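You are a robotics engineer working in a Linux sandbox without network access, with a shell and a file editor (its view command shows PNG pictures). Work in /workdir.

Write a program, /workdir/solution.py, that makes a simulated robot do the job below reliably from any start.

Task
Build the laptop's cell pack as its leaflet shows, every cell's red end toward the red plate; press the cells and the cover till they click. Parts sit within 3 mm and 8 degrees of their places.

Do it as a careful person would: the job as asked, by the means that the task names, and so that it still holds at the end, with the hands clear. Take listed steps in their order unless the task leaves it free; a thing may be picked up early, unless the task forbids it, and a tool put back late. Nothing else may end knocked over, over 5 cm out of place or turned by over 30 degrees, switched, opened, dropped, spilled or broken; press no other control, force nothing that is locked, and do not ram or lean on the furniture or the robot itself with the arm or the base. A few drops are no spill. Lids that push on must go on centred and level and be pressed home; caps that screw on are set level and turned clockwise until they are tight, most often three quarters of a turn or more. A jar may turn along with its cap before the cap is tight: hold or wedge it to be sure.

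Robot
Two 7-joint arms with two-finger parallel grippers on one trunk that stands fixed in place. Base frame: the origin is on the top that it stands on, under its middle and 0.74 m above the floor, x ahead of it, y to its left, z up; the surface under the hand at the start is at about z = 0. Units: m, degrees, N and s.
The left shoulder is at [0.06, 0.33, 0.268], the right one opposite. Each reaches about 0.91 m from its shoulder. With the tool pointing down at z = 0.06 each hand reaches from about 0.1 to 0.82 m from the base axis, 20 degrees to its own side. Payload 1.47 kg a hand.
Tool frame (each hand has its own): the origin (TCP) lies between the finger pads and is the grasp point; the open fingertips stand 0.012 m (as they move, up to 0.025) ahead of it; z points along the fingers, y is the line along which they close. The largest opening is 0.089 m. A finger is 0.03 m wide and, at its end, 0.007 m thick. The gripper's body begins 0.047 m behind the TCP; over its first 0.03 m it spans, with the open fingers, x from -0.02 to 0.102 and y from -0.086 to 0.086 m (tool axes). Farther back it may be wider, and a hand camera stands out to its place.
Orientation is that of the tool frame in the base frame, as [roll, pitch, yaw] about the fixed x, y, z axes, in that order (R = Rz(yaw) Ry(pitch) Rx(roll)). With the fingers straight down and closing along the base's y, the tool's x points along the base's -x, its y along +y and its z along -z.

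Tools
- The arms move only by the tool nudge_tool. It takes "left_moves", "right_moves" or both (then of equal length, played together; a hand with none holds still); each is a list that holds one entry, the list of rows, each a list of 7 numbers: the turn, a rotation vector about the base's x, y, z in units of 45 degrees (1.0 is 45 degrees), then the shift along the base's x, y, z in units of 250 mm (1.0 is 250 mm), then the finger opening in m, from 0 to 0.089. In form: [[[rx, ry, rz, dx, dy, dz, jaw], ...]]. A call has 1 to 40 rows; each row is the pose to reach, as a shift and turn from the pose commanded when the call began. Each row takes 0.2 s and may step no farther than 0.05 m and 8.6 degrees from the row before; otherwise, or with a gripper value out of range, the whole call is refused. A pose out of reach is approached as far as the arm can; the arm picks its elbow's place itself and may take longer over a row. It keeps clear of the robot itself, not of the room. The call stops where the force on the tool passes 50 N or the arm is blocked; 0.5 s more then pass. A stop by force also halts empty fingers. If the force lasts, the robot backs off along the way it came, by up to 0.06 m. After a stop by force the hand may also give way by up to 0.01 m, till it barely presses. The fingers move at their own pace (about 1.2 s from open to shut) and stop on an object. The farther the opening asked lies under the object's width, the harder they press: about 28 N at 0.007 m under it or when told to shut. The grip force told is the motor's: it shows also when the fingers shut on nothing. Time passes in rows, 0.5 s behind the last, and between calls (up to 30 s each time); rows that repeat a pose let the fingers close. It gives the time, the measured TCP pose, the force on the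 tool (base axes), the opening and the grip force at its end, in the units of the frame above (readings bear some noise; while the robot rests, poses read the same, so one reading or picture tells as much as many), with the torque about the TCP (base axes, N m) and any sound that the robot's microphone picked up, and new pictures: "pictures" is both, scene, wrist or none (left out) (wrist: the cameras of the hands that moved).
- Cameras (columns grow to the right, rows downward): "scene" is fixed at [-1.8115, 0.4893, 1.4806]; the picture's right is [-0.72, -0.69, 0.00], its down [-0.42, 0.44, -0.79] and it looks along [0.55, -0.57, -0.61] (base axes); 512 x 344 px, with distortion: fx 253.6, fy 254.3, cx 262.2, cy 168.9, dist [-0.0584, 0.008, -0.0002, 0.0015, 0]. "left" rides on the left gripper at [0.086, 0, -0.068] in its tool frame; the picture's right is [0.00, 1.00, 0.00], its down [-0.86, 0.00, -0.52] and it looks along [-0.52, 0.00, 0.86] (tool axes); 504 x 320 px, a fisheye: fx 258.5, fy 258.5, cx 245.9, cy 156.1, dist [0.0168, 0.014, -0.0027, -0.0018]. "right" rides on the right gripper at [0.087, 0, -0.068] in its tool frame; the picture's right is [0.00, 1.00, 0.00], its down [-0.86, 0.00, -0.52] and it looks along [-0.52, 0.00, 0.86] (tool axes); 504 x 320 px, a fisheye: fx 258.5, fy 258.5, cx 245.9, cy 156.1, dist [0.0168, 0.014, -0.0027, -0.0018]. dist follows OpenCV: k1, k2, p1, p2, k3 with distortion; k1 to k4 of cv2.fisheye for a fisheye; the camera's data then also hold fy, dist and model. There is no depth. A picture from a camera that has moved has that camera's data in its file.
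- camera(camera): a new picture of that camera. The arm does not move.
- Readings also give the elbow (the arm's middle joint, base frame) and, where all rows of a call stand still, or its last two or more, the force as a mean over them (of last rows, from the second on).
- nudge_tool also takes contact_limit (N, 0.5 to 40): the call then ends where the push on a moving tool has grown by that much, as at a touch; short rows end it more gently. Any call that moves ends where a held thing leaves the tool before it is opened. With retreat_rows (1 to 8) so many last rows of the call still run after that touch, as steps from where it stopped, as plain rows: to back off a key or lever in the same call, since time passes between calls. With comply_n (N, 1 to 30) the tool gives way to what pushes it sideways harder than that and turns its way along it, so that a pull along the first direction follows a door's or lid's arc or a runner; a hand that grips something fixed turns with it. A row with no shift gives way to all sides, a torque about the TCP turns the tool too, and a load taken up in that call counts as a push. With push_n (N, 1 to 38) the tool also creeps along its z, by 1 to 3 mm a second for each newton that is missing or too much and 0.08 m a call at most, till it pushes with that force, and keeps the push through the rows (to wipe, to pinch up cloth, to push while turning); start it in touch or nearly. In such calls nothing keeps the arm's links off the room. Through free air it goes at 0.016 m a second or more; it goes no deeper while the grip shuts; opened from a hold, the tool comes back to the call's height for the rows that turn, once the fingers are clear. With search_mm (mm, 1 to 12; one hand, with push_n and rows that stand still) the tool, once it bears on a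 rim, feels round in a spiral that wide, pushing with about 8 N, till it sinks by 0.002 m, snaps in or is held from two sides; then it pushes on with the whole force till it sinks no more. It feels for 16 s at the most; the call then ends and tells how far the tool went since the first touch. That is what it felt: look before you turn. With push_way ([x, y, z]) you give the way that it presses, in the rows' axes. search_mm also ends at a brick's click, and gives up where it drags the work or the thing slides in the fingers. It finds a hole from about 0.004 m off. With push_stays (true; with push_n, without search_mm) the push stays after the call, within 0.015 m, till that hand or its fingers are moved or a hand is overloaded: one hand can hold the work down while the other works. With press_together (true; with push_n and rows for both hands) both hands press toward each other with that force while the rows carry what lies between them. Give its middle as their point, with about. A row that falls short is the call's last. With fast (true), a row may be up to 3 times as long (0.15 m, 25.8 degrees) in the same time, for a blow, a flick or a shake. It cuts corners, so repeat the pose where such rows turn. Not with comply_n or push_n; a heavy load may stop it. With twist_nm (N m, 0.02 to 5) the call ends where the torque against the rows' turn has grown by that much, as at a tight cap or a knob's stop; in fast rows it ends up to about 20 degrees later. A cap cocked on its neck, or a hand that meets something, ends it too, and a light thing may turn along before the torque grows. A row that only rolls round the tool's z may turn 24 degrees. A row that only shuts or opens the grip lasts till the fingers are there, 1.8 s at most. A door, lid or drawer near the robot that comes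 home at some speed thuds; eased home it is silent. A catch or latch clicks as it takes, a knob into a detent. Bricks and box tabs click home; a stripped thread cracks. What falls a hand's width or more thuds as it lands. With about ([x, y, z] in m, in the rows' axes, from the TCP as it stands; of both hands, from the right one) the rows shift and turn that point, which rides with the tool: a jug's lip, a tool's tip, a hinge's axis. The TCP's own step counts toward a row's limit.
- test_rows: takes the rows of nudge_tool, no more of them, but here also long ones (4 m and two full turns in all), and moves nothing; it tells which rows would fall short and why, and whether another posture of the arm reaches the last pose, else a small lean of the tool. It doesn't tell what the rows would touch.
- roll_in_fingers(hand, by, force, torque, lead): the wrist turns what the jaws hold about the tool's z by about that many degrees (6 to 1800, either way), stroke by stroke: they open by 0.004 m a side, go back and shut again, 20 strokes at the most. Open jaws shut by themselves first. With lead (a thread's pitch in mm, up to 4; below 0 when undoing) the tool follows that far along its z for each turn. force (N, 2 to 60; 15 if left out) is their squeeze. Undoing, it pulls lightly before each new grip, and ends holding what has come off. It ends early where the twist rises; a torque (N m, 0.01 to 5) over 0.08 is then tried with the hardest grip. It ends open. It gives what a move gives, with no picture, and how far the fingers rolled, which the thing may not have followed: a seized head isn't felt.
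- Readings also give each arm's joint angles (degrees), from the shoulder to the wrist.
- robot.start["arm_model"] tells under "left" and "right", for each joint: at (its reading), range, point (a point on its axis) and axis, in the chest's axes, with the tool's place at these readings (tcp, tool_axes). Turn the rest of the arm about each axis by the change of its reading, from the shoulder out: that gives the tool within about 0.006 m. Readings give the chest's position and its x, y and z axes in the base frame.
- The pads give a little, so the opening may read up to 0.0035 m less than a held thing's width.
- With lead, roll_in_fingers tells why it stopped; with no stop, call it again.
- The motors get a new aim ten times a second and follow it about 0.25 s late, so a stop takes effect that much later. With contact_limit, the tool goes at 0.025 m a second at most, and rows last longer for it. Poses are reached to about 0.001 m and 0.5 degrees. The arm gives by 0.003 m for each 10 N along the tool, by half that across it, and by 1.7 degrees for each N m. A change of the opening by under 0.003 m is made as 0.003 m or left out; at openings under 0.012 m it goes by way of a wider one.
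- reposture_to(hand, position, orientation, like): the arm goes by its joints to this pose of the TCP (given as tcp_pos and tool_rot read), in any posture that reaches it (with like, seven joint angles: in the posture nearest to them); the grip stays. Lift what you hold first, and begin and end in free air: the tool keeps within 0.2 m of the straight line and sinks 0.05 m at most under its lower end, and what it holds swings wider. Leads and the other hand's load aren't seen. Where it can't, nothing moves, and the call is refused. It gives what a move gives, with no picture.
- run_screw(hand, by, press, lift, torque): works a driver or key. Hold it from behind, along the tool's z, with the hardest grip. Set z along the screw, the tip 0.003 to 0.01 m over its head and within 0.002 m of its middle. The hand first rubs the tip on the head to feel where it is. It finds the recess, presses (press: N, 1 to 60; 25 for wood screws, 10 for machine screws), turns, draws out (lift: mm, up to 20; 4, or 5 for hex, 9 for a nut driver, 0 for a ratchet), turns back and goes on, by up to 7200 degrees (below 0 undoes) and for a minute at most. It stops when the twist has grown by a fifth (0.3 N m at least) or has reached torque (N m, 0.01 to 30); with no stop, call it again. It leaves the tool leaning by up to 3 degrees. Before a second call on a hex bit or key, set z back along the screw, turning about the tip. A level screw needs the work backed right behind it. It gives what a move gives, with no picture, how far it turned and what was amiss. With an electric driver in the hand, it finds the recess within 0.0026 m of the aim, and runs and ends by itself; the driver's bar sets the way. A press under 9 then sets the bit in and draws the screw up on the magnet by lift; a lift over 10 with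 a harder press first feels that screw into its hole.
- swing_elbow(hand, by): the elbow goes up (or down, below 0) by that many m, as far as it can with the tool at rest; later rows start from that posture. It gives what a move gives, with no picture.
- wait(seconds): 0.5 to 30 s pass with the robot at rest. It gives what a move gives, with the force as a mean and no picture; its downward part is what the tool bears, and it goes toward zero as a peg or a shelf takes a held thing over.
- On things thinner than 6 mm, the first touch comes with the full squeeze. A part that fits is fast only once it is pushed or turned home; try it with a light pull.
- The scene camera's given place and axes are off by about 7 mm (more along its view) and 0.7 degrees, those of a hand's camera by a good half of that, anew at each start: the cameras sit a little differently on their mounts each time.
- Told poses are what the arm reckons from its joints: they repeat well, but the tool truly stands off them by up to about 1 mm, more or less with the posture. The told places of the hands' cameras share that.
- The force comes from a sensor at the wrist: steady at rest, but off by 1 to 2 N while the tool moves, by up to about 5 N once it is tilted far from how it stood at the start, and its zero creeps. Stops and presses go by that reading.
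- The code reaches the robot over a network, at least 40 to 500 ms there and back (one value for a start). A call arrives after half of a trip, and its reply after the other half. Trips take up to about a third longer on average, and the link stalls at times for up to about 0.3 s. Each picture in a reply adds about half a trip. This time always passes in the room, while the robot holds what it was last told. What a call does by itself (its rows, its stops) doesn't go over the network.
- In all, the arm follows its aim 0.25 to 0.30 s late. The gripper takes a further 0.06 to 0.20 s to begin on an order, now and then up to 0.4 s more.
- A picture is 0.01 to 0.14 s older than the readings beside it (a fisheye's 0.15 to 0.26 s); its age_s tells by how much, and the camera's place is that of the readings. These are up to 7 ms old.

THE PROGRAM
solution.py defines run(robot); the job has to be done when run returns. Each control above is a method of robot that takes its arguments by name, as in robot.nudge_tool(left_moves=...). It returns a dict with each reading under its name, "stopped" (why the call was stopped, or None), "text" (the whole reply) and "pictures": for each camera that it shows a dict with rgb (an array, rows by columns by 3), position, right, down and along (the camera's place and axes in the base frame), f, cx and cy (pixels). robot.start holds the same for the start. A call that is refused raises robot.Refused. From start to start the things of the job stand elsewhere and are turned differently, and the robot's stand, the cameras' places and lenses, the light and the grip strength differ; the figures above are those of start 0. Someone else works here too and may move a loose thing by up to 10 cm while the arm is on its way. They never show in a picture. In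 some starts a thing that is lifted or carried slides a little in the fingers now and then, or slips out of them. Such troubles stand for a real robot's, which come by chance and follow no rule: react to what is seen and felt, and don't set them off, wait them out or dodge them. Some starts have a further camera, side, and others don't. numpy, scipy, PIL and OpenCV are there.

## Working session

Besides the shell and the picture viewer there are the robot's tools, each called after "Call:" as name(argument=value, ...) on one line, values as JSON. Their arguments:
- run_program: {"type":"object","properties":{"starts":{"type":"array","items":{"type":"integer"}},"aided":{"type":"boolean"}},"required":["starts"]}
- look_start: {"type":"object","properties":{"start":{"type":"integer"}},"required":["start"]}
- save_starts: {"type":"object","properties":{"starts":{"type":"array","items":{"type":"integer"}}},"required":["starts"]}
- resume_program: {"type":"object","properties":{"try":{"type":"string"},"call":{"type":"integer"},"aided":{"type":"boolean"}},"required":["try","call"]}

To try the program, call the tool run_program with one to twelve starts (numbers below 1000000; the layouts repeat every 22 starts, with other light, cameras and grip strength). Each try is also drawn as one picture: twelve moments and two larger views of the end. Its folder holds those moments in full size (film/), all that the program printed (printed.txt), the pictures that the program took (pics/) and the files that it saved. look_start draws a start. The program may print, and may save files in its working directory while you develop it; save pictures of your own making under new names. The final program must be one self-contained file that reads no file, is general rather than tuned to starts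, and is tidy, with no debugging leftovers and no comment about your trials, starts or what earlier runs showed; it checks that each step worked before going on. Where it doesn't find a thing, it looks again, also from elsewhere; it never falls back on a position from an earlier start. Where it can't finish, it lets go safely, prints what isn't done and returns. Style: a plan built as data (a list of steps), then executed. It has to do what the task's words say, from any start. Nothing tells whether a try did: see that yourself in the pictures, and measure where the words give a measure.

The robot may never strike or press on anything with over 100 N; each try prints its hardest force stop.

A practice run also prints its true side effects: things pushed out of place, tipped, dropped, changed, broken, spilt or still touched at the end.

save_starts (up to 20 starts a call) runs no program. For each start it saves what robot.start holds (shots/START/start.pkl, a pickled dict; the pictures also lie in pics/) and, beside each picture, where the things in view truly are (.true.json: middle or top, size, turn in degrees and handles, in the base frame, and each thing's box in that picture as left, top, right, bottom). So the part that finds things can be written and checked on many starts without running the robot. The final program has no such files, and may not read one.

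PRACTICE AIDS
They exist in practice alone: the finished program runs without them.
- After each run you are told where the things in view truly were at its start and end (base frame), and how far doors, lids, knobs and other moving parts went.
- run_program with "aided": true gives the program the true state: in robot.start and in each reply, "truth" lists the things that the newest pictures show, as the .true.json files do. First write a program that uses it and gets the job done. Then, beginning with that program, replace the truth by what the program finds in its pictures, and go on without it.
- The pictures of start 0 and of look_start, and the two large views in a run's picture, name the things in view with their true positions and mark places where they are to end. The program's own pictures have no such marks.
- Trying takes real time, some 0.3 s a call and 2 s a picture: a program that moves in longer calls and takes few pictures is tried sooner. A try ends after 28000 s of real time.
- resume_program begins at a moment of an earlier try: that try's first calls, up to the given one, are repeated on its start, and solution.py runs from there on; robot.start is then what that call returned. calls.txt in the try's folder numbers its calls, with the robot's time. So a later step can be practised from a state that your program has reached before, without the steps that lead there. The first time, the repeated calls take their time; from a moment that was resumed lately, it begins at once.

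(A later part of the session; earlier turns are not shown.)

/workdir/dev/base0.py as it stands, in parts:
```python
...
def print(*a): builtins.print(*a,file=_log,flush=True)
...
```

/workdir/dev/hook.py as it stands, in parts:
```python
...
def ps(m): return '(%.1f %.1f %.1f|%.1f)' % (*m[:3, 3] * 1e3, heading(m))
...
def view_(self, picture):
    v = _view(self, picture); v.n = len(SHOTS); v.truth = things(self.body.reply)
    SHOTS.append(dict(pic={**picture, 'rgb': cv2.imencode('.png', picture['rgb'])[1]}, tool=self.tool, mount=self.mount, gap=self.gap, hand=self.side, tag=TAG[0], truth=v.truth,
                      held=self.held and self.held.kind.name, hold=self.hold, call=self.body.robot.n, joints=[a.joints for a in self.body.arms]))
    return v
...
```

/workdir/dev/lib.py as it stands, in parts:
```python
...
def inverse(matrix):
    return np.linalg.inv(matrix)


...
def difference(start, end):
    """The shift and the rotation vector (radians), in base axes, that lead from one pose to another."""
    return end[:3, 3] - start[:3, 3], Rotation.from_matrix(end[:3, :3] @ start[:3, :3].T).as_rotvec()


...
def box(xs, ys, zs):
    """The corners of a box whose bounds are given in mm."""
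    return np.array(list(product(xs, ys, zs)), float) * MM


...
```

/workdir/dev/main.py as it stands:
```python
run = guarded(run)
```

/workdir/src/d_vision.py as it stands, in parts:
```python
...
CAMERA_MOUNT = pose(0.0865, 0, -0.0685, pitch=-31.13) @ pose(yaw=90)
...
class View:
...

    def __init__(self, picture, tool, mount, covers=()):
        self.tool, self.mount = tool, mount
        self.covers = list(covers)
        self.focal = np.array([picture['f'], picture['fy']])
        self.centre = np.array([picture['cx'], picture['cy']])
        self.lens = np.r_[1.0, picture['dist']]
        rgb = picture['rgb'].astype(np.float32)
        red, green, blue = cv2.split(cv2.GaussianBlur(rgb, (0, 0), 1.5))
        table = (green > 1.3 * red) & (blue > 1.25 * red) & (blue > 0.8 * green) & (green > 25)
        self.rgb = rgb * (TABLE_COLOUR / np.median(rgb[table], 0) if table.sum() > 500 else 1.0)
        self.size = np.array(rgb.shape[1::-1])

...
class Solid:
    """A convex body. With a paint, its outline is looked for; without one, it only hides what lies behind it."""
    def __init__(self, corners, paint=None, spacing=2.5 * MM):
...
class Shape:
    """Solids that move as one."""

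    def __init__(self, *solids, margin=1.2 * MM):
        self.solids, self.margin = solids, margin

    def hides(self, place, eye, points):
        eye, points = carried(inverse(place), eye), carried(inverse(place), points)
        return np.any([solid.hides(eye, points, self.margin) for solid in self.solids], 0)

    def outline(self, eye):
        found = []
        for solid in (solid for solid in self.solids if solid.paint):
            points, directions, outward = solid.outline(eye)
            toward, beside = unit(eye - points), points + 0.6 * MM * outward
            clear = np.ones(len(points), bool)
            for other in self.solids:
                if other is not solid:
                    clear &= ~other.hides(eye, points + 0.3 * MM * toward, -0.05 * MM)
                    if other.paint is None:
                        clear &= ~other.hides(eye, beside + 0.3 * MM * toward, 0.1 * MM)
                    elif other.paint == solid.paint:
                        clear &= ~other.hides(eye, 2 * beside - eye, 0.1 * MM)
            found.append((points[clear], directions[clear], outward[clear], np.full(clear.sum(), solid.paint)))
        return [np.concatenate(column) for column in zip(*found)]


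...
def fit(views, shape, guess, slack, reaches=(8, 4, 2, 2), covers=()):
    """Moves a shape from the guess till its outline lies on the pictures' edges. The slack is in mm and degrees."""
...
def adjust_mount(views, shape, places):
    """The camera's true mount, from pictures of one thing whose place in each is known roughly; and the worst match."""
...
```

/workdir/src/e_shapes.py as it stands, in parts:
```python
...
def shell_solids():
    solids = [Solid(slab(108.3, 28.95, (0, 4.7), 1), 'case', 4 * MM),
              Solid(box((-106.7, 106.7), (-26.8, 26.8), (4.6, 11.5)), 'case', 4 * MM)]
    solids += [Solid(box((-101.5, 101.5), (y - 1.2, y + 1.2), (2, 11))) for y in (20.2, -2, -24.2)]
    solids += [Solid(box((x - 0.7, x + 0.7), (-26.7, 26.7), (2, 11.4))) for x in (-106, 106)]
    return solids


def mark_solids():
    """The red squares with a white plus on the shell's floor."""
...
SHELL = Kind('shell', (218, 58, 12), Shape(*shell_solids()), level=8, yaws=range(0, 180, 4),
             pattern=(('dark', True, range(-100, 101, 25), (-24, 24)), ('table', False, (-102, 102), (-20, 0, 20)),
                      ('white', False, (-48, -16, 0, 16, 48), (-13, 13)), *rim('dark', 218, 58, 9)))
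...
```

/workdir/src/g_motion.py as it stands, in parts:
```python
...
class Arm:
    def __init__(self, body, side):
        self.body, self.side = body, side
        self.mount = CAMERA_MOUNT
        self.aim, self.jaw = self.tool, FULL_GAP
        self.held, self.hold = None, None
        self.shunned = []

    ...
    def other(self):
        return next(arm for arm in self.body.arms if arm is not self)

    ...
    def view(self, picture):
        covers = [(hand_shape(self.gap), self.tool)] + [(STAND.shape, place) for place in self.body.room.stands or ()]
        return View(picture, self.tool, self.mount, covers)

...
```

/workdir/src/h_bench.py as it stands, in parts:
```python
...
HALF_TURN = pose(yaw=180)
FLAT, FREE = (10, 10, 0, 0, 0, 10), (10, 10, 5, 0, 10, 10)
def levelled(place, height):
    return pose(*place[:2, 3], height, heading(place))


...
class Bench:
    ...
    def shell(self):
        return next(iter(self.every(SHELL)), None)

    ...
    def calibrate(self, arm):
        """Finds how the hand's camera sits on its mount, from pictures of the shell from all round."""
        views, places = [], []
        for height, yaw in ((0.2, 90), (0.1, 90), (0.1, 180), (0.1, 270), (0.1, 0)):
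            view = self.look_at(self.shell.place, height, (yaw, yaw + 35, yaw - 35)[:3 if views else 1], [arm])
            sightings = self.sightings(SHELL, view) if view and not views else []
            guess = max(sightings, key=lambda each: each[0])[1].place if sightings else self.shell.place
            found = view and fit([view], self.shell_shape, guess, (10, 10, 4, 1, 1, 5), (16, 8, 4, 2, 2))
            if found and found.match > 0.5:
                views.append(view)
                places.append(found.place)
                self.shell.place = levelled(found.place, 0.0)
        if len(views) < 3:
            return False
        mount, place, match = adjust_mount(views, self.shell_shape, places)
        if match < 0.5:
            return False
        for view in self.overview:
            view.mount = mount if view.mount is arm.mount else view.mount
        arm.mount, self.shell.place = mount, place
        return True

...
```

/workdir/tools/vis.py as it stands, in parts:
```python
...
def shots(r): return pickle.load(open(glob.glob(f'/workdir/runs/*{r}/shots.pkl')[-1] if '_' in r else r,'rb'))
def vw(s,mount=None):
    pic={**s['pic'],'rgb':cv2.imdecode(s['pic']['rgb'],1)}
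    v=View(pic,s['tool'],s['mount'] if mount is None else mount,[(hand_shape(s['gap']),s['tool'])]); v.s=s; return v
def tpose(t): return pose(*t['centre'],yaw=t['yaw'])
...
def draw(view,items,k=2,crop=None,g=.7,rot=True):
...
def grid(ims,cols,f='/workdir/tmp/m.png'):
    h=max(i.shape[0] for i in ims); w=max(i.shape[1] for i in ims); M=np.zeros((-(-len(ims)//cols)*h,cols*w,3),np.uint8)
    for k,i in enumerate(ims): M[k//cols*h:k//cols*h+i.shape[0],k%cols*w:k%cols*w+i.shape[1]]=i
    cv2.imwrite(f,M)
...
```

```bash
cd /workdir; grep -v '^  #' runs/016_start17/log.txt | cut -c1-200 | head -50; grep -c PIC runs/016_start17/log.txt; sed -n '/== STEP red/,/== STEP black/p' runs/016_start17/log.txt | grep '^  #' | cut -c1-150
```

```text
   room [0.78 0.58] ['(534.0 54.0 0.0|-102.0)', '(489.0 -693.0 0.0|-90.0)']
   register shell ['(265.8 -78.2 0.0|88.3)'] 
 search
   calibrated left True [0.02 0.86 1.59] [-0.35  0.01 -0.12] (268.8 -82.8 0.0|88.2) 1.00/146 1.00/146 1.00/122 0.99/143 0.96/141 0.97/143
   calibrated right True [-1.91  1.44 -2.45] [ 0.48 -0.42  0.15] (268.5 -82.1 0.0|88.0) 0.86/146 1.00/146 1.00/123 1.00/138 0.97/141 0.97/146
   register cover ['(363.4 -82.9 10.0|88.5)'] 
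   register plate rack ['(404.6 140.1 0.0|85.9)'] 
   register board rack ['(348.7 -299.3 0.0|83.6)'] 
   register cell ['(225.4 292.0 9.2|99.9)', '(281.2 311.7 9.2|120.1)', '(441.0 -151.8 4.2|72.6)', '(503.3 -248.7 4.5|91.6)', '(166.8 -19.6 9.2|47.8)', '(148.7 92.6 8.4|178.7)'] 
== STEP red plate cpu 21
   track plate rack True (404.0 139.3 0.0|85.9) p-0.0 ERR[-0.7 -0.0 0.0|179.9] tilt0 0.96/110
   racked [('white plate', '(-60.0 0.0 13.8|-90.0)'), ('black plate', '(-20.0 0.0 13.8|-90.0)'), ('red plate', '(20.0 0.0 13.8|-90.0)'), ('white plate', '(60.0 0.0 13.8|-90.0)')]
 take red plate (405.4 159.3 13.8|-4.1) left grasp (0.0 0.0 27.2|180.0) lean -0 open 0.018000000000000002 cost 0.0 0.3 ['0.5']
   track plate rack True (404.8 139.9 0.0|86.1) p-0.0 ERR[-0.0 -0.8 0.0|-179.9] tilt0 0.98/110
   track red plate True (406.7 159.6 13.8|-4.3) p-0.0 ERR[1.7 -0.2 -0.2|-0.3] tilt0 0.98/92
   track plate rack True (404.8 139.8 0.0|86.0) p-0.0 ERR[-0.2 -0.8 0.0|180.0] tilt0 0.96/212
   track red plate True (406.9 159.6 13.8|-4.1) p-0.0 ERR[1.9 -0.3 -0.2|-0.1] tilt0 0.97/184
 insert
   hold [-0.1 0.3 0.1|p0.0 y-0.1] 0.92/36 spread [0.72 0.34 0.98 0.   1.99 0.86] book ERR[0.8 0.3 -0.4|-0.3] tilt1
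   track shell True (268.3 -82.2 0.0|88.1) p-0.0 ERR[-0.2 0.7 0.0|-179.9] tilt0 0.99/138
   hold [-0.1 0.4 0.0|p-0.1 y-0.2] 1.00/36 spread [0.72 0.36 0.98 0.   1.99 0.88] book ERR[1.2 0.6 0.3|0.2] tilt1
   track shell True (268.0 -82.3 0.0|88.1) p-0.0 ERR[-0.4 1.0 0.0|-179.9] tilt0 0.99/127
   track shell True (268.8 -82.2 0.0|87.9) p-0.0 ERR[-0.2 0.2 0.0|179.9] tilt0 0.98/132
   seated [-1.2 0.6 -0.6|p0.1 y-0.3] 0.92/76 ERR[0.5 -0.1 0.3|-0.1] tilt0
== STEP black plate cpu 22
 take black plate (403.4 119.8 13.8|-4.0) left grasp (0.0 0.0 27.2|-0.0) lean -0 open 0.018000000000000002 cost 0.0 0.2 ['0.4']
   track plate rack True (403.5 139.3 0.0|86.0) p-0.0 ERR[-0.8 0.5 0.0|-180.0] tilt0 0.98/110
   track black plate True (401.4 119.2 13.8|-3.8) p-0.0 ERR[-0.5 -0.8 -0.2|0.2] tilt0 0.68/92
   track plate rack True (403.5 139.3 0.0|85.9) p-0.0 ERR[-0.7 0.5 0.0|179.9] tilt0 0.97/212
   track black plate True (401.2 119.4 13.8|-4.0) p-0.0 ERR[-0.7 -0.6 -0.2|0.0] tilt0 0.77/184
 insert
   hold [1.1 -0.3 -0.0|p0.1 y-0.1] 0.50/38 spread [2.82 0.34 1.   0.   1.99 0.87] book ERR[-1.7 -0.1 0.2|-0.1] tilt0
   track shell True (269.8 -83.1 0.0|87.9) p-0.0 ERR[-1.1 -0.8 0.0|179.9] tilt0 0.98/177
   hold [0.4 0.3 0.0|p-0.1 y0.2] 0.50/36 spread [2.8  0.37 1.   0.   1.99 0.91] book ERR[-1.8 0.8 0.2|-0.1] tilt0
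   track shell True (269.8 -83.3 0.0|88.1) p-0.0 ERR[-1.3 -0.9 0.0|-179.9] tilt0 0.99/143
   track shell True (270.1 -83.7 0.0|87.9) p-0.0 ERR[-0.6 -1.1 0.0|179.9] tilt0 0.99/148
   seated [0.9 1.0 -0.8|p-1.3 y-0.3] 0.77/43 ERR[-1.4 0.1 0.3|-0.1] tilt0
== STEP first white plate cpu 23
 take white plate (399.2 79.4 13.8|-4.1) left grasp (0.0 0.0 27.2|-0.0) lean -0 open 0.018000000000000002 cost 0.0 0.4 ['0.3']
   track plate rack True (403.7 139.0 0.0|85.9) p-0.0 ERR[-1.0 0.2 0.0|179.9] tilt0 0.98/110
   track white plate True (400.4 79.2 13.8|-4.0) p-0.0 ERR[0.5 -0.8 -0.2|0.0] tilt0 0.75/92
   track plate rack True (403.7 138.9 0.0|85.9) p-0.0 ERR[-1.1 0.3 0.0|179.9] tilt0 0.91/211
   track white plate True (400.4 79.0 13.8|-4.0) p-0.0 ERR[0.5 -0.9 -0.2|-0.0] tilt0 0.76/184
 insert
   hold [-1.4 -0.4 0.2|p-0.2 y-0.0] 1.00/34 spread [0.74 0.36 0.98 0.   1.99 0.89] book ERR[0.4 -0.1 -0.4|-0.0] tilt1
   track shell True (269.6 -83.0 0.0|87.9) p-0.0 ERR[0.0 -0.6 0.0|179.9] tilt0 0.92/209
   hold [-1.4 -0.4 0.2|p-0.2 y-0.1] 1.00/34 spread [0.74 0.36 0.98 0.   1.99 0.89] book ERR[0.3 0.1 -0.4|-0.0] tilt1
   track shell True (269.4 -83.7 0.0|88.0) p-0.0 ERR[-0.6 -0.5 0.0|180.0] tilt0 0.80/204
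   track shell True (269.8 -83.3 0.0|87.8) p-0.0 ERR[-0.3 0.2 0.0|179.8] tilt0 0.87/203
   seated [0.6 -0.0 -0.1|p0.2 y0.0] 1.00/76 ERR[-0.1 -0.1 0.3|-0.2] tilt0
44
  #36 t99 rep r J[ 28 -59  16 139  14  98 158] off 1 -> [ 159.6 -156.2  340.5] g88.9 F[ 0.4  0.  -0.1]  
  #37 t102 rep l J[  26  -13    7  150    2   43 -153] off 2 -> [355.6 143.3 119.9] g88.9 F[-0.1  0.2 -0.1]  
  #38 t104 nud l d[0. 0. 0.] r0.0 n1 PIC18 -> [354.7 143.1 119.5] g88.9 F[-0.2  0.  -0.4]  
  #39 t105 rep l J[  23   -5    3  144    1   41 -158] off 5 -> [405.8 159.3 110.5] g88.9 F[-0.3  0.  -0.2]  
  #40 t107 nud l d[0. 0. 0.] r0.0 n1 -> [405.5 159.2 110.5] g17.8 F[-0.2  0.2 -0.4]  
  #41 t108 nud l d[0. 0. 0.] r0.0 n1 PIC19 -> [405.5 159.2 110.5] g17.8 F[-0.2  0.  -0.4]  
  #42 t110 nud l d[  1.24   0.36 -38.  ] r0.2 n4 PIC20 -> [406.6 159.9  73.2] g17.8 F[-0.1  0.1 -0.4]  
  #43 t110 nud l d[  0.2   -0.08 -12.  ] r0.1 n1 -> [406.6 159.7  61.4] g17.8 F[-0.3  0.  -0.3]  
  #44 t113 nud l d[  0.   0. -20.] r0.0 n7 lim4 -> [407.  159.6  40.4] g17.8 F[-0.1  0.  -0.1]  
  #45 t114 nud l d[0. 0. 0.] r0.0 n1 -> [407.  159.6  40.5] g3.2 F[-0.3  0.1 -0.2]  
  #46 t116 nud l d[ 0.  0. 15.] r0.0 n3 -> [406.8 159.5  56. ] g3.2 F[-0.2 -0.2 -0.5]  
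  #47 t117 nud l d[ 0.  0. 55.] r0.0 n2 -> [406.4 159.5 110.8] g3.2 F[-0.4  0.1 -0.4]  
  #48 t122 rep l J[ 47  -7   9 146   2  40  52] off 3 -> [273.9  21.7 108.3] g2.8 F[-0.2  0.2 -0.5]  
  #49 t123 nud l d[0. 0. 0.] r0.0 n1 PIC21 -> [274.   21.7 108.3] g2.8 F[ 0.   0.1 -0.4]  
  #50 t124 nud l d[ -0.74  -0.09 -35.5 ] r0.2 n2 -> [273.5  21.6  72.6] g2.8 F[-0.3  0.  -0.6]  
  #51 t125 nud l d[0. 0. 0.] r0.0 n3 PIC22 -> [273.6  21.5  73. ] g2.8 F[-0.2 -0.2 -0.3]  
  #52 t127 nud l d[ -0.25  -0.12 -15.  ] r0.0 n3 -> [272.5  21.1  57.8] g2.8 F[-0.2  0.1 -0.4]  
  #53 t131 nud l d[  0.02   0.   -22.  ] r0.0 n15 lim3 -> [273.5  20.6  37.8] g2.8 F[-0.5  0.  -0.1]  STOP stopped in row 15 (left hand): the force on
  #54 t132 nud l d[0. 0. 0.] r0.0 n1 -> [273.3  21.5  37.7] g12.9 F[-0.1 -0.1 -0.5]  
  #55 t134 nud l d[ 0.  0. 35.] r0.0 n4 PIC23 -> [273.1  21.2  73. ] g12.9 F[ 0.  -0.2 -0.4]  
  #56 t135 nud l d[ 0.  0. 35.] r0.0 n2 -> [272.7  21.2 108.1] g12.9 F[ 0.1 -0.3 -0.4]  
```

```bash
cd /workdir && python3 - <<'E'
s=open('src/d_vision.py').read()
s=s.replace('''                if other is not solid:
                    clear &=''','''                if other is not solid and (other.paint != 'case' or solid.paint == 'case'):
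                    clear &=''')
s=s.replace('''    """Solids that move as one."""''','''    """Solids that move as one. The shell's case is open at the top, and does not hide what lies in it."""''')
s=s.replace('''    def __init__(self, picture, tool, mount, covers=()):
        self.tool, self.mount = tool, mount''','''    def __init__(self, picture, tool, mount, covers=()):
        self.tool, self.mount = tool, mount''')
open('src/d_vision.py','w').write(s)
s=open('src/g_motion.py').read()
s=s.replace("self.mount = CAMERA_MOUNT","self.mount = CAMERA_MOUNT.copy()")
open('src/g_motion.py','w').write(s)
s=open('src/h_bench.py').read()
s=s.replace('''        for view in self.overview:
            view.mount = mount if view.mount is arm.mount else view.mount
        arm.mount, self.shell.place = mount, place
''','''        arm.mount[:], self.shell.place = mount, place
''')
open('src/h_bench.py','w').write(s)
s=open('src/e_shapes.py').read()
s=s.replace('''for y in (20.2, -2, -24.2)]
''','''for y in (20.2, -2, -24.2)]
    solids += [Solid(box((-106, 106), (y - 0.6, y + 0.6), (2, 11.4))) for y in (-26, 26)]
''')
open('src/e_shapes.py','w').write(s)
E
sed -i "s/tool=self.tool, mount=self.mount, gap/tool=self.tool, mount=self.mount.copy(), gap/" dev/hook.py
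tools/build.sh dev dev/main.py; cat > tools/t3.py <<'E'
from vis import *
A=shots(sys.argv[1]); S=Shape(*SHELL.shape.solids,*mark_solids()); ims=[]
for h in('left','right'):
    V=[vw(s,CAMERA_MOUNT) for s in A if s['tag']=='cal' and s['hand']==h and s['gap']>.08][:5]
    t=[t for t in V[0].s['truth'] if 'lower' in t['name']][0]; P=levelled(tpose(t),0)
    F=[fit([v],S,P,(10,10,4,1,1,5),(16,8,4,2,2)) for v in V]; print([(round(f.match,2),f.count) for f in F],[round(fit([v],S,P@HALF_TURN,(10,10,4,1,1,5),(16,8,4,2,2)).match,2) for v in V])
    m,p,w=adjust_mount(V,S,[f.place for f in F]); print(h,(inverse(CAMERA_MOUNT)@m)[:3,3]*1e3,np.degrees(difference(CAMERA_MOUNT,m)[1]),ps(p),t['centre'],t['yaw'],w)
    for v in V:
        v.mount=m; f=fit([v],S,p,FLAT); print('   ',ps(inverse(p)@f.place),'%.2f'%f.match,end='')
    print(); ims+=[draw(v,[(S,p,())],2,(620,460)) for v in V[:3]]
grid(ims,3)
E
python3 tools/t3.py 016_start17
```

```text
[(np.float64(0.94), 361), (np.float64(0.97), 269), (np.float64(0.93), 392), (np.float64(0.81), 365), (np.float64(0.84), 407)] [np.float64(0.38), np.float64(0.46), np.float64(0.41), np.float64(0.49), np.float64(0.41)]
left [-0.32 -0.23  0.79] [-0.35 -0.2  -0.12] (269.0 -82.0 0.0|-91.9) [0.269, -0.082, 0.006] -92.0 0.7901907356948229
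    (-0.3 0.1 0.0|-0.0) 0.93    (-0.1 -0.1 0.0|-0.0) 0.97    (0.1 0.0 0.0|-0.0) 0.92    (-0.1 -0.1 0.0|0.0) 0.80    (0.0 0.0 0.0|0.0) 0.84
[(np.float64(0.87), 357), (np.float64(0.91), 279), (np.float64(0.91), 387), (np.float64(0.86), 367), (np.float64(0.89), 368)] [np.float64(0.37), np.float64(0.41), np.float64(0.4), np.float64(0.45), np.float64(0.37)]
right [-2.81  0.85 -2.95] [ 0.47 -0.53 -0.3 ] (268.5 -81.8 0.0|-91.6) [0.269, -0.082, 0.006] -92.0 0.8373333333333334
    (-0.1 -0.0 0.0|-0.0) 0.87    (0.2 -0.1 0.0|0.0) 0.90    (-0.0 0.0 0.0|-0.0) 0.90    (-0.0 -0.0 0.0|-0.0) 0.86    (-0.0 0.0 0.0|0.0) 0.89
```

View /workdir/tmp/m.png

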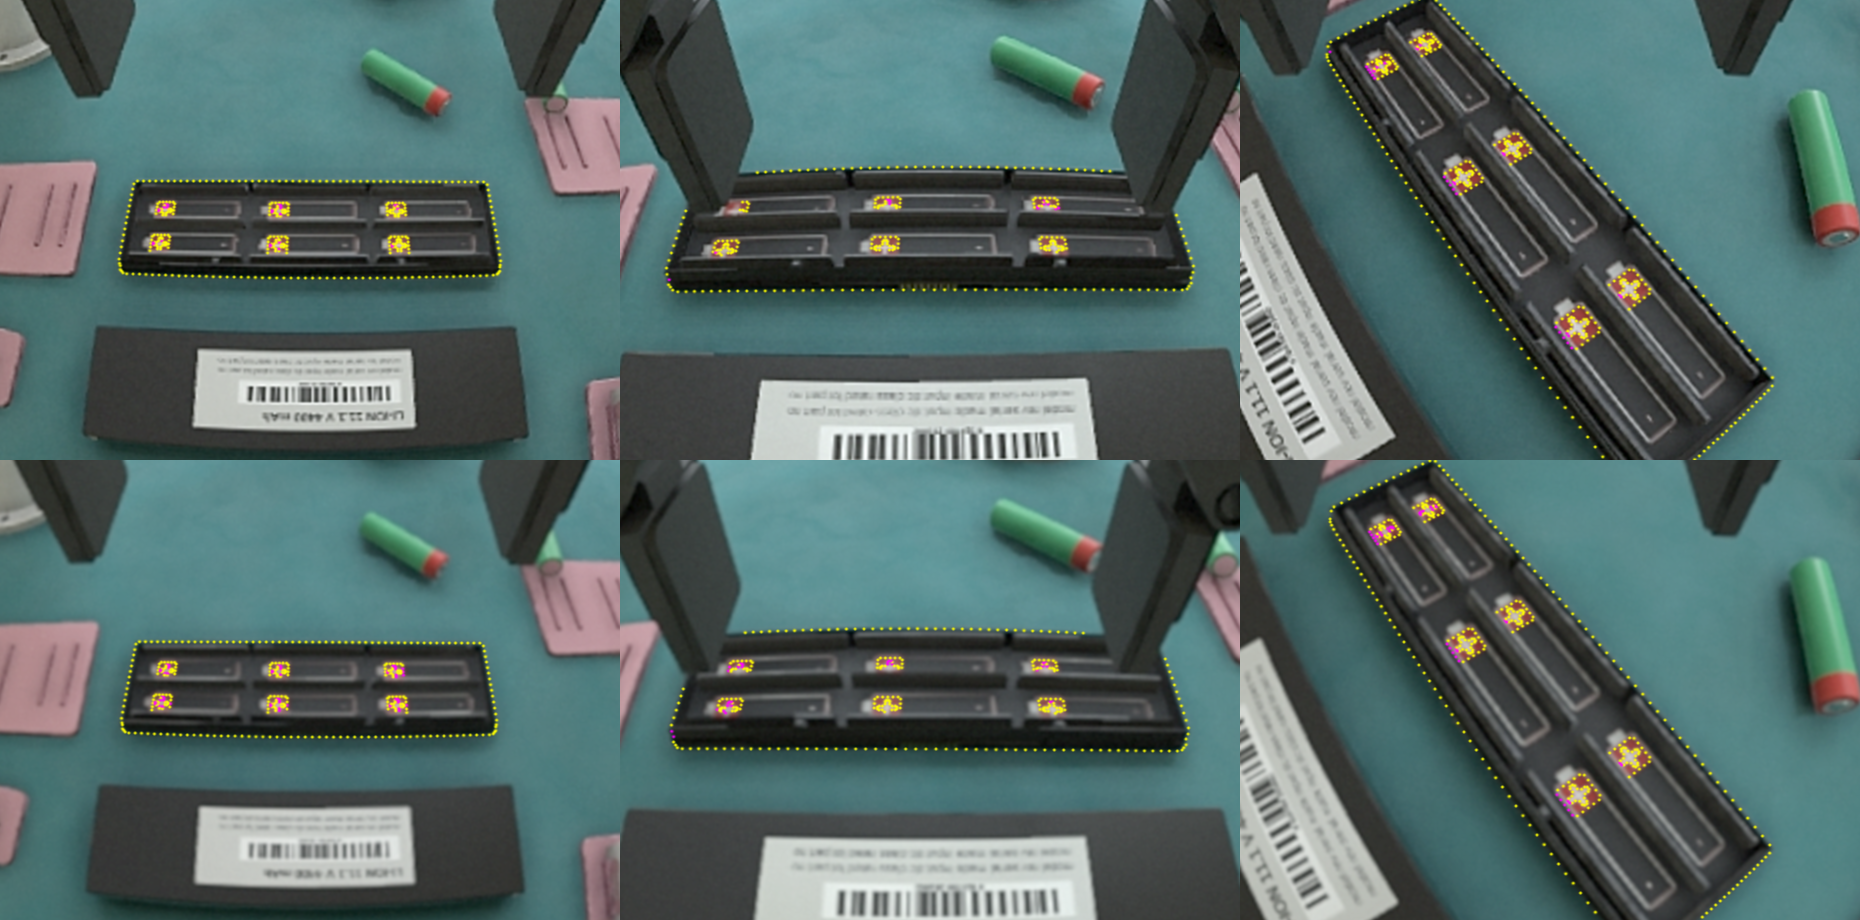

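```bash
cd /workdir && ls -la . src dev tools runs && wc -l src/*.py dev/*.py && cat tools/build.sh
```

```text
.:
total 120
drwxr-xr-x 10 agent agent  4096 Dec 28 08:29 .
drwxr-xr-x 22 root  root   4096 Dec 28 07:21 ..
-rw-r--r--  1 agent agent    39 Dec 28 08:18 .gitignore
drwxr-xr-x  2 agent agent  4096 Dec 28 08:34 dev
drwxr-xr-x  2 agent agent  4096 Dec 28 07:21 pics
drwxr-xr-x 28 agent agent  4096 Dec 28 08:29 runs
drwxr-xr-x 26 agent agent  4096 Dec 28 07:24 shots
-rw-r--r--  1 agent agent 77286 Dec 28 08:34 solution.py
drwxr-xr-x  2 agent agent  4096 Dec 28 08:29 src
drwxr-xr-x  3 agent agent  4096 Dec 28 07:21 start0
drwxr-xr-x  2 agent agent  4096 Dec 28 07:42 tmp
drwxr-xr-x  2 agent agent  4096 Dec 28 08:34 tools

dev:
total 136
drwxr-xr-x  2 agent agent  4096 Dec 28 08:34 .
drwxr-xr-x 10 agent agent  4096 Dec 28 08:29 ..
-rw-r--r--  1 agent agent  1982 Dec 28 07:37 base0.py
-rw-r--r--  1 agent agent  1029 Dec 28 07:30 base1.py
-rw-r--r--  1 agent agent  1475 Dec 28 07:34 cam0.py
-rw-r--r--  1 agent agent   788 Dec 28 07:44 exp1.py
-rw-r--r--  1 agent agent  1772 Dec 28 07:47 exp2.py
-rw-r--r--  1 agent agent   679 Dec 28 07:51 exp3.py
-rw-r--r--  1 agent agent  1217 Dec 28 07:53 exp4.py
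-rw-r--r--  1 agent agent  1288 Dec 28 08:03 exp5.py
-rw-r--r--  1 agent agent   992 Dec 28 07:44 exp_common.py
-rw-r--r--  1 agent agent  5981 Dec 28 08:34 hook.py
-rw-r--r--  1 agent agent  3218 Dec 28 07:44 kin0.py
-rw-r--r--  1 agent agent 71286 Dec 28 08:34 lib.py
-rw-r--r--  1 agent agent    19 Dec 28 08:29 main.py
-rw-r--r--  1 agent agent  1075 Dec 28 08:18 survey0.py

runs:
total 112
drwxr-xr-x 28 agent agent 4096 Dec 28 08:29 .
drwxr-xr-x 10 agent agent 4096 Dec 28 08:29 ..
drwxr-xr-x  3 agent agent 4096 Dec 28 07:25 003_start1
drwxr-xr-x  4 agent agent 4096 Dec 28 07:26 004_start0
drwxr-xr-x  4 agent agent 4096 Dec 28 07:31 005_start2
drwxr-xr-x  4 agent agent 4096 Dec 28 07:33 006_start11
drwxr-xr-x  4 agent agent 4096 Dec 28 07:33 006_start17
drwxr-xr-x  4 agent agent 4096 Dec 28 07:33 006_start19
drwxr-xr-x  4 agent agent 4096 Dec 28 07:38 007_start19
drwxr-xr-x  4 agent agent 4096 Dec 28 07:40 008_start18
drwxr-xr-x  4 agent agent 4096 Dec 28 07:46 009_start17
drwxr-xr-x  4 agent agent 4096 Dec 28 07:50 010_start17
drwxr-xr-x  4 agent agent 4096 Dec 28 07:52 011_start17
drwxr-xr-x  4 agent agent 4096 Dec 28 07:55 012_start17
drwxr-xr-x  4 agent agent 4096 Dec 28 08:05 013_start17
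drwxr-xr-x  4 agent agent 4096 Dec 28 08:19 014_start0
drwxr-xr-x  4 agent agent 4096 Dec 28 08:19 014_start4
drwxr-xr-x  4 agent agent 4096 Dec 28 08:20 015_start10
drwxr-xr-x  4 agent agent 4096 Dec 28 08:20 015_start12
drwxr-xr-x  4 agent agent 4096 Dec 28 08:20 015_start14
drwxr-xr-x  4 agent agent 4096 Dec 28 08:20 015_start16
drwxr-xr-x  4 agent agent 4096 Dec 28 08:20 015_start19
drwxr-xr-x  4 agent agent 4096 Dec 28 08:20 015_start2
drwxr-xr-x  4 agent agent 4096 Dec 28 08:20 015_start20
drwxr-xr-x  4 agent agent 4096 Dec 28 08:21 015_start6
drwxr-xr-x  4 agent agent 4096 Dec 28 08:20 015_start7
drwxr-xr-x  4 agent agent 4096 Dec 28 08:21 015_start9
drwxr-xr-x  4 agent agent 4096 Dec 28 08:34 016_start17

src:
total 92
drwxr-xr-x  2 agent agent  4096 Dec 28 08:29 .
drwxr-xr-x 10 agent agent  4096 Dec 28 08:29 ..
-rw-r--r--  1 agent agent  2597 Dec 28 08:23 a_geometry.py
-rw-r--r--  1 agent agent  6508 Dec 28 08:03 b_arms.py
-rw-r--r--  1 agent agent 13038 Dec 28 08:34 d_vision.py
-rw-r--r--  1 agent agent  6926 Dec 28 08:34 e_shapes.py
-rw-r--r--  1 agent agent  2707 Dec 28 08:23 f_finding.py
-rw-r--r--  1 agent agent 13788 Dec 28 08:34 g_motion.py
-rw-r--r--  1 agent agent 12269 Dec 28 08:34 h_bench.py
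-rw-r--r--  1 agent agent 13453 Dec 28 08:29 i_job.py

tools:
total 128
drwxr-xr-x  2 agent agent 4096 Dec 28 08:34 .
drwxr-xr-x 10 agent agent 4096 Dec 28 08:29 ..
-rwxr-xr-x  1 agent agent  250 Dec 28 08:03 build.sh
-rw-r--r--  1 agent agent  393 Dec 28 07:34 c0.py
-rw-r--r--  1 agent agent 2582 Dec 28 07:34 c1.py
-rw-r--r--  1 agent agent 1485 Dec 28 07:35 c2.py
-rw-r--r--  1 agent agent 1263 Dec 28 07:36 c3.py
-rw-r--r--  1 agent agent  553 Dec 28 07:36 c4.py
-rw-r--r--  1 agent agent 1556 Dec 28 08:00 col0.py
-rw-r--r--  1 agent agent  599 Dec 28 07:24 dump.py
-rw-r--r--  1 agent agent  356 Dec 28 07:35 f0.py
-rw-r--r--  1 agent agent  753 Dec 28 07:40 g0.py
-rw-r--r--  1 agent agent 1174 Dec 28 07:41 g1.py
-rw-r--r--  1 agent agent 1222 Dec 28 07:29 k0.py
-rw-r--r--  1 agent agent  377 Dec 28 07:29 k1.py
-rw-r--r--  1 agent agent  790 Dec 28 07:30 k2.py
-rw-r--r--  1 agent agent 1000 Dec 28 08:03 k3.py
-rw-r--r--  1 agent agent 1596 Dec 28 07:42 lay.py
-rw-r--r--  1 agent agent  268 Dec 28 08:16 ls.py
-rw-r--r--  1 agent agent  897 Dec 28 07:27 mont.py
-rw-r--r--  1 agent agent  343 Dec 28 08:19 see.py
-rw-r--r--  1 agent agent  548 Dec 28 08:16 sh.py
-rw-r--r--  1 agent agent  451 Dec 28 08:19 t0.py
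-rw-r--r--  1 agent agent  627 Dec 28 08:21 t1.py
-rw-r--r--  1 agent agent 1483 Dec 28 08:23 t2.py
-rw-r--r--  1 agent agent  846 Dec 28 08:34 t3.py
-rw-r--r--  1 agent agent 1040 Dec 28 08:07 v0.py
-rw-r--r--  1 agent agent  924 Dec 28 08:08 v1.py
-rw-r--r--  1 agent agent 1962 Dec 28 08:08 v2.py
-rw-r--r--  1 agent agent 2831 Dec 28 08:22 v3.py
-rw-r--r--  1 agent agent  586 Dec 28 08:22 v4.py
-rw-r--r--  1 agent agent 2059 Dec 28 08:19 vis.py
    97 src/a_geometry.py
   132 src/b_arms.py
   255 src/d_vision.py
   130 src/e_shapes.py
    49 src/f_finding.py
   297 src/g_motion.py
   256 src/h_bench.py
   293 src/i_job.py
    34 dev/base0.py
    17 dev/base1.py
    23 dev/cam0.py
    21 dev/exp1.py
    44 dev/exp2.py
    17 dev/exp3.py
    33 dev/exp4.py
    24 dev/exp5.py
    23 dev/exp_common.py
    84 dev/hook.py
    53 dev/kin0.py
  1509 dev/lib.py
     1 dev/main.py
    19 dev/survey0.py
  3411 total
#!/bin/bash
# build.sh [dev]: joins src/*.py into lib.py (for tools) and solution.py
cd /workdir
cat src/*.py > dev/lib.py
if [ "$1" = dev ]; then cat dev/lib.py dev/hook.py $2 > solution.py; elif [ "$1" = final ]; then cp dev/lib.py solution.py; fi
```

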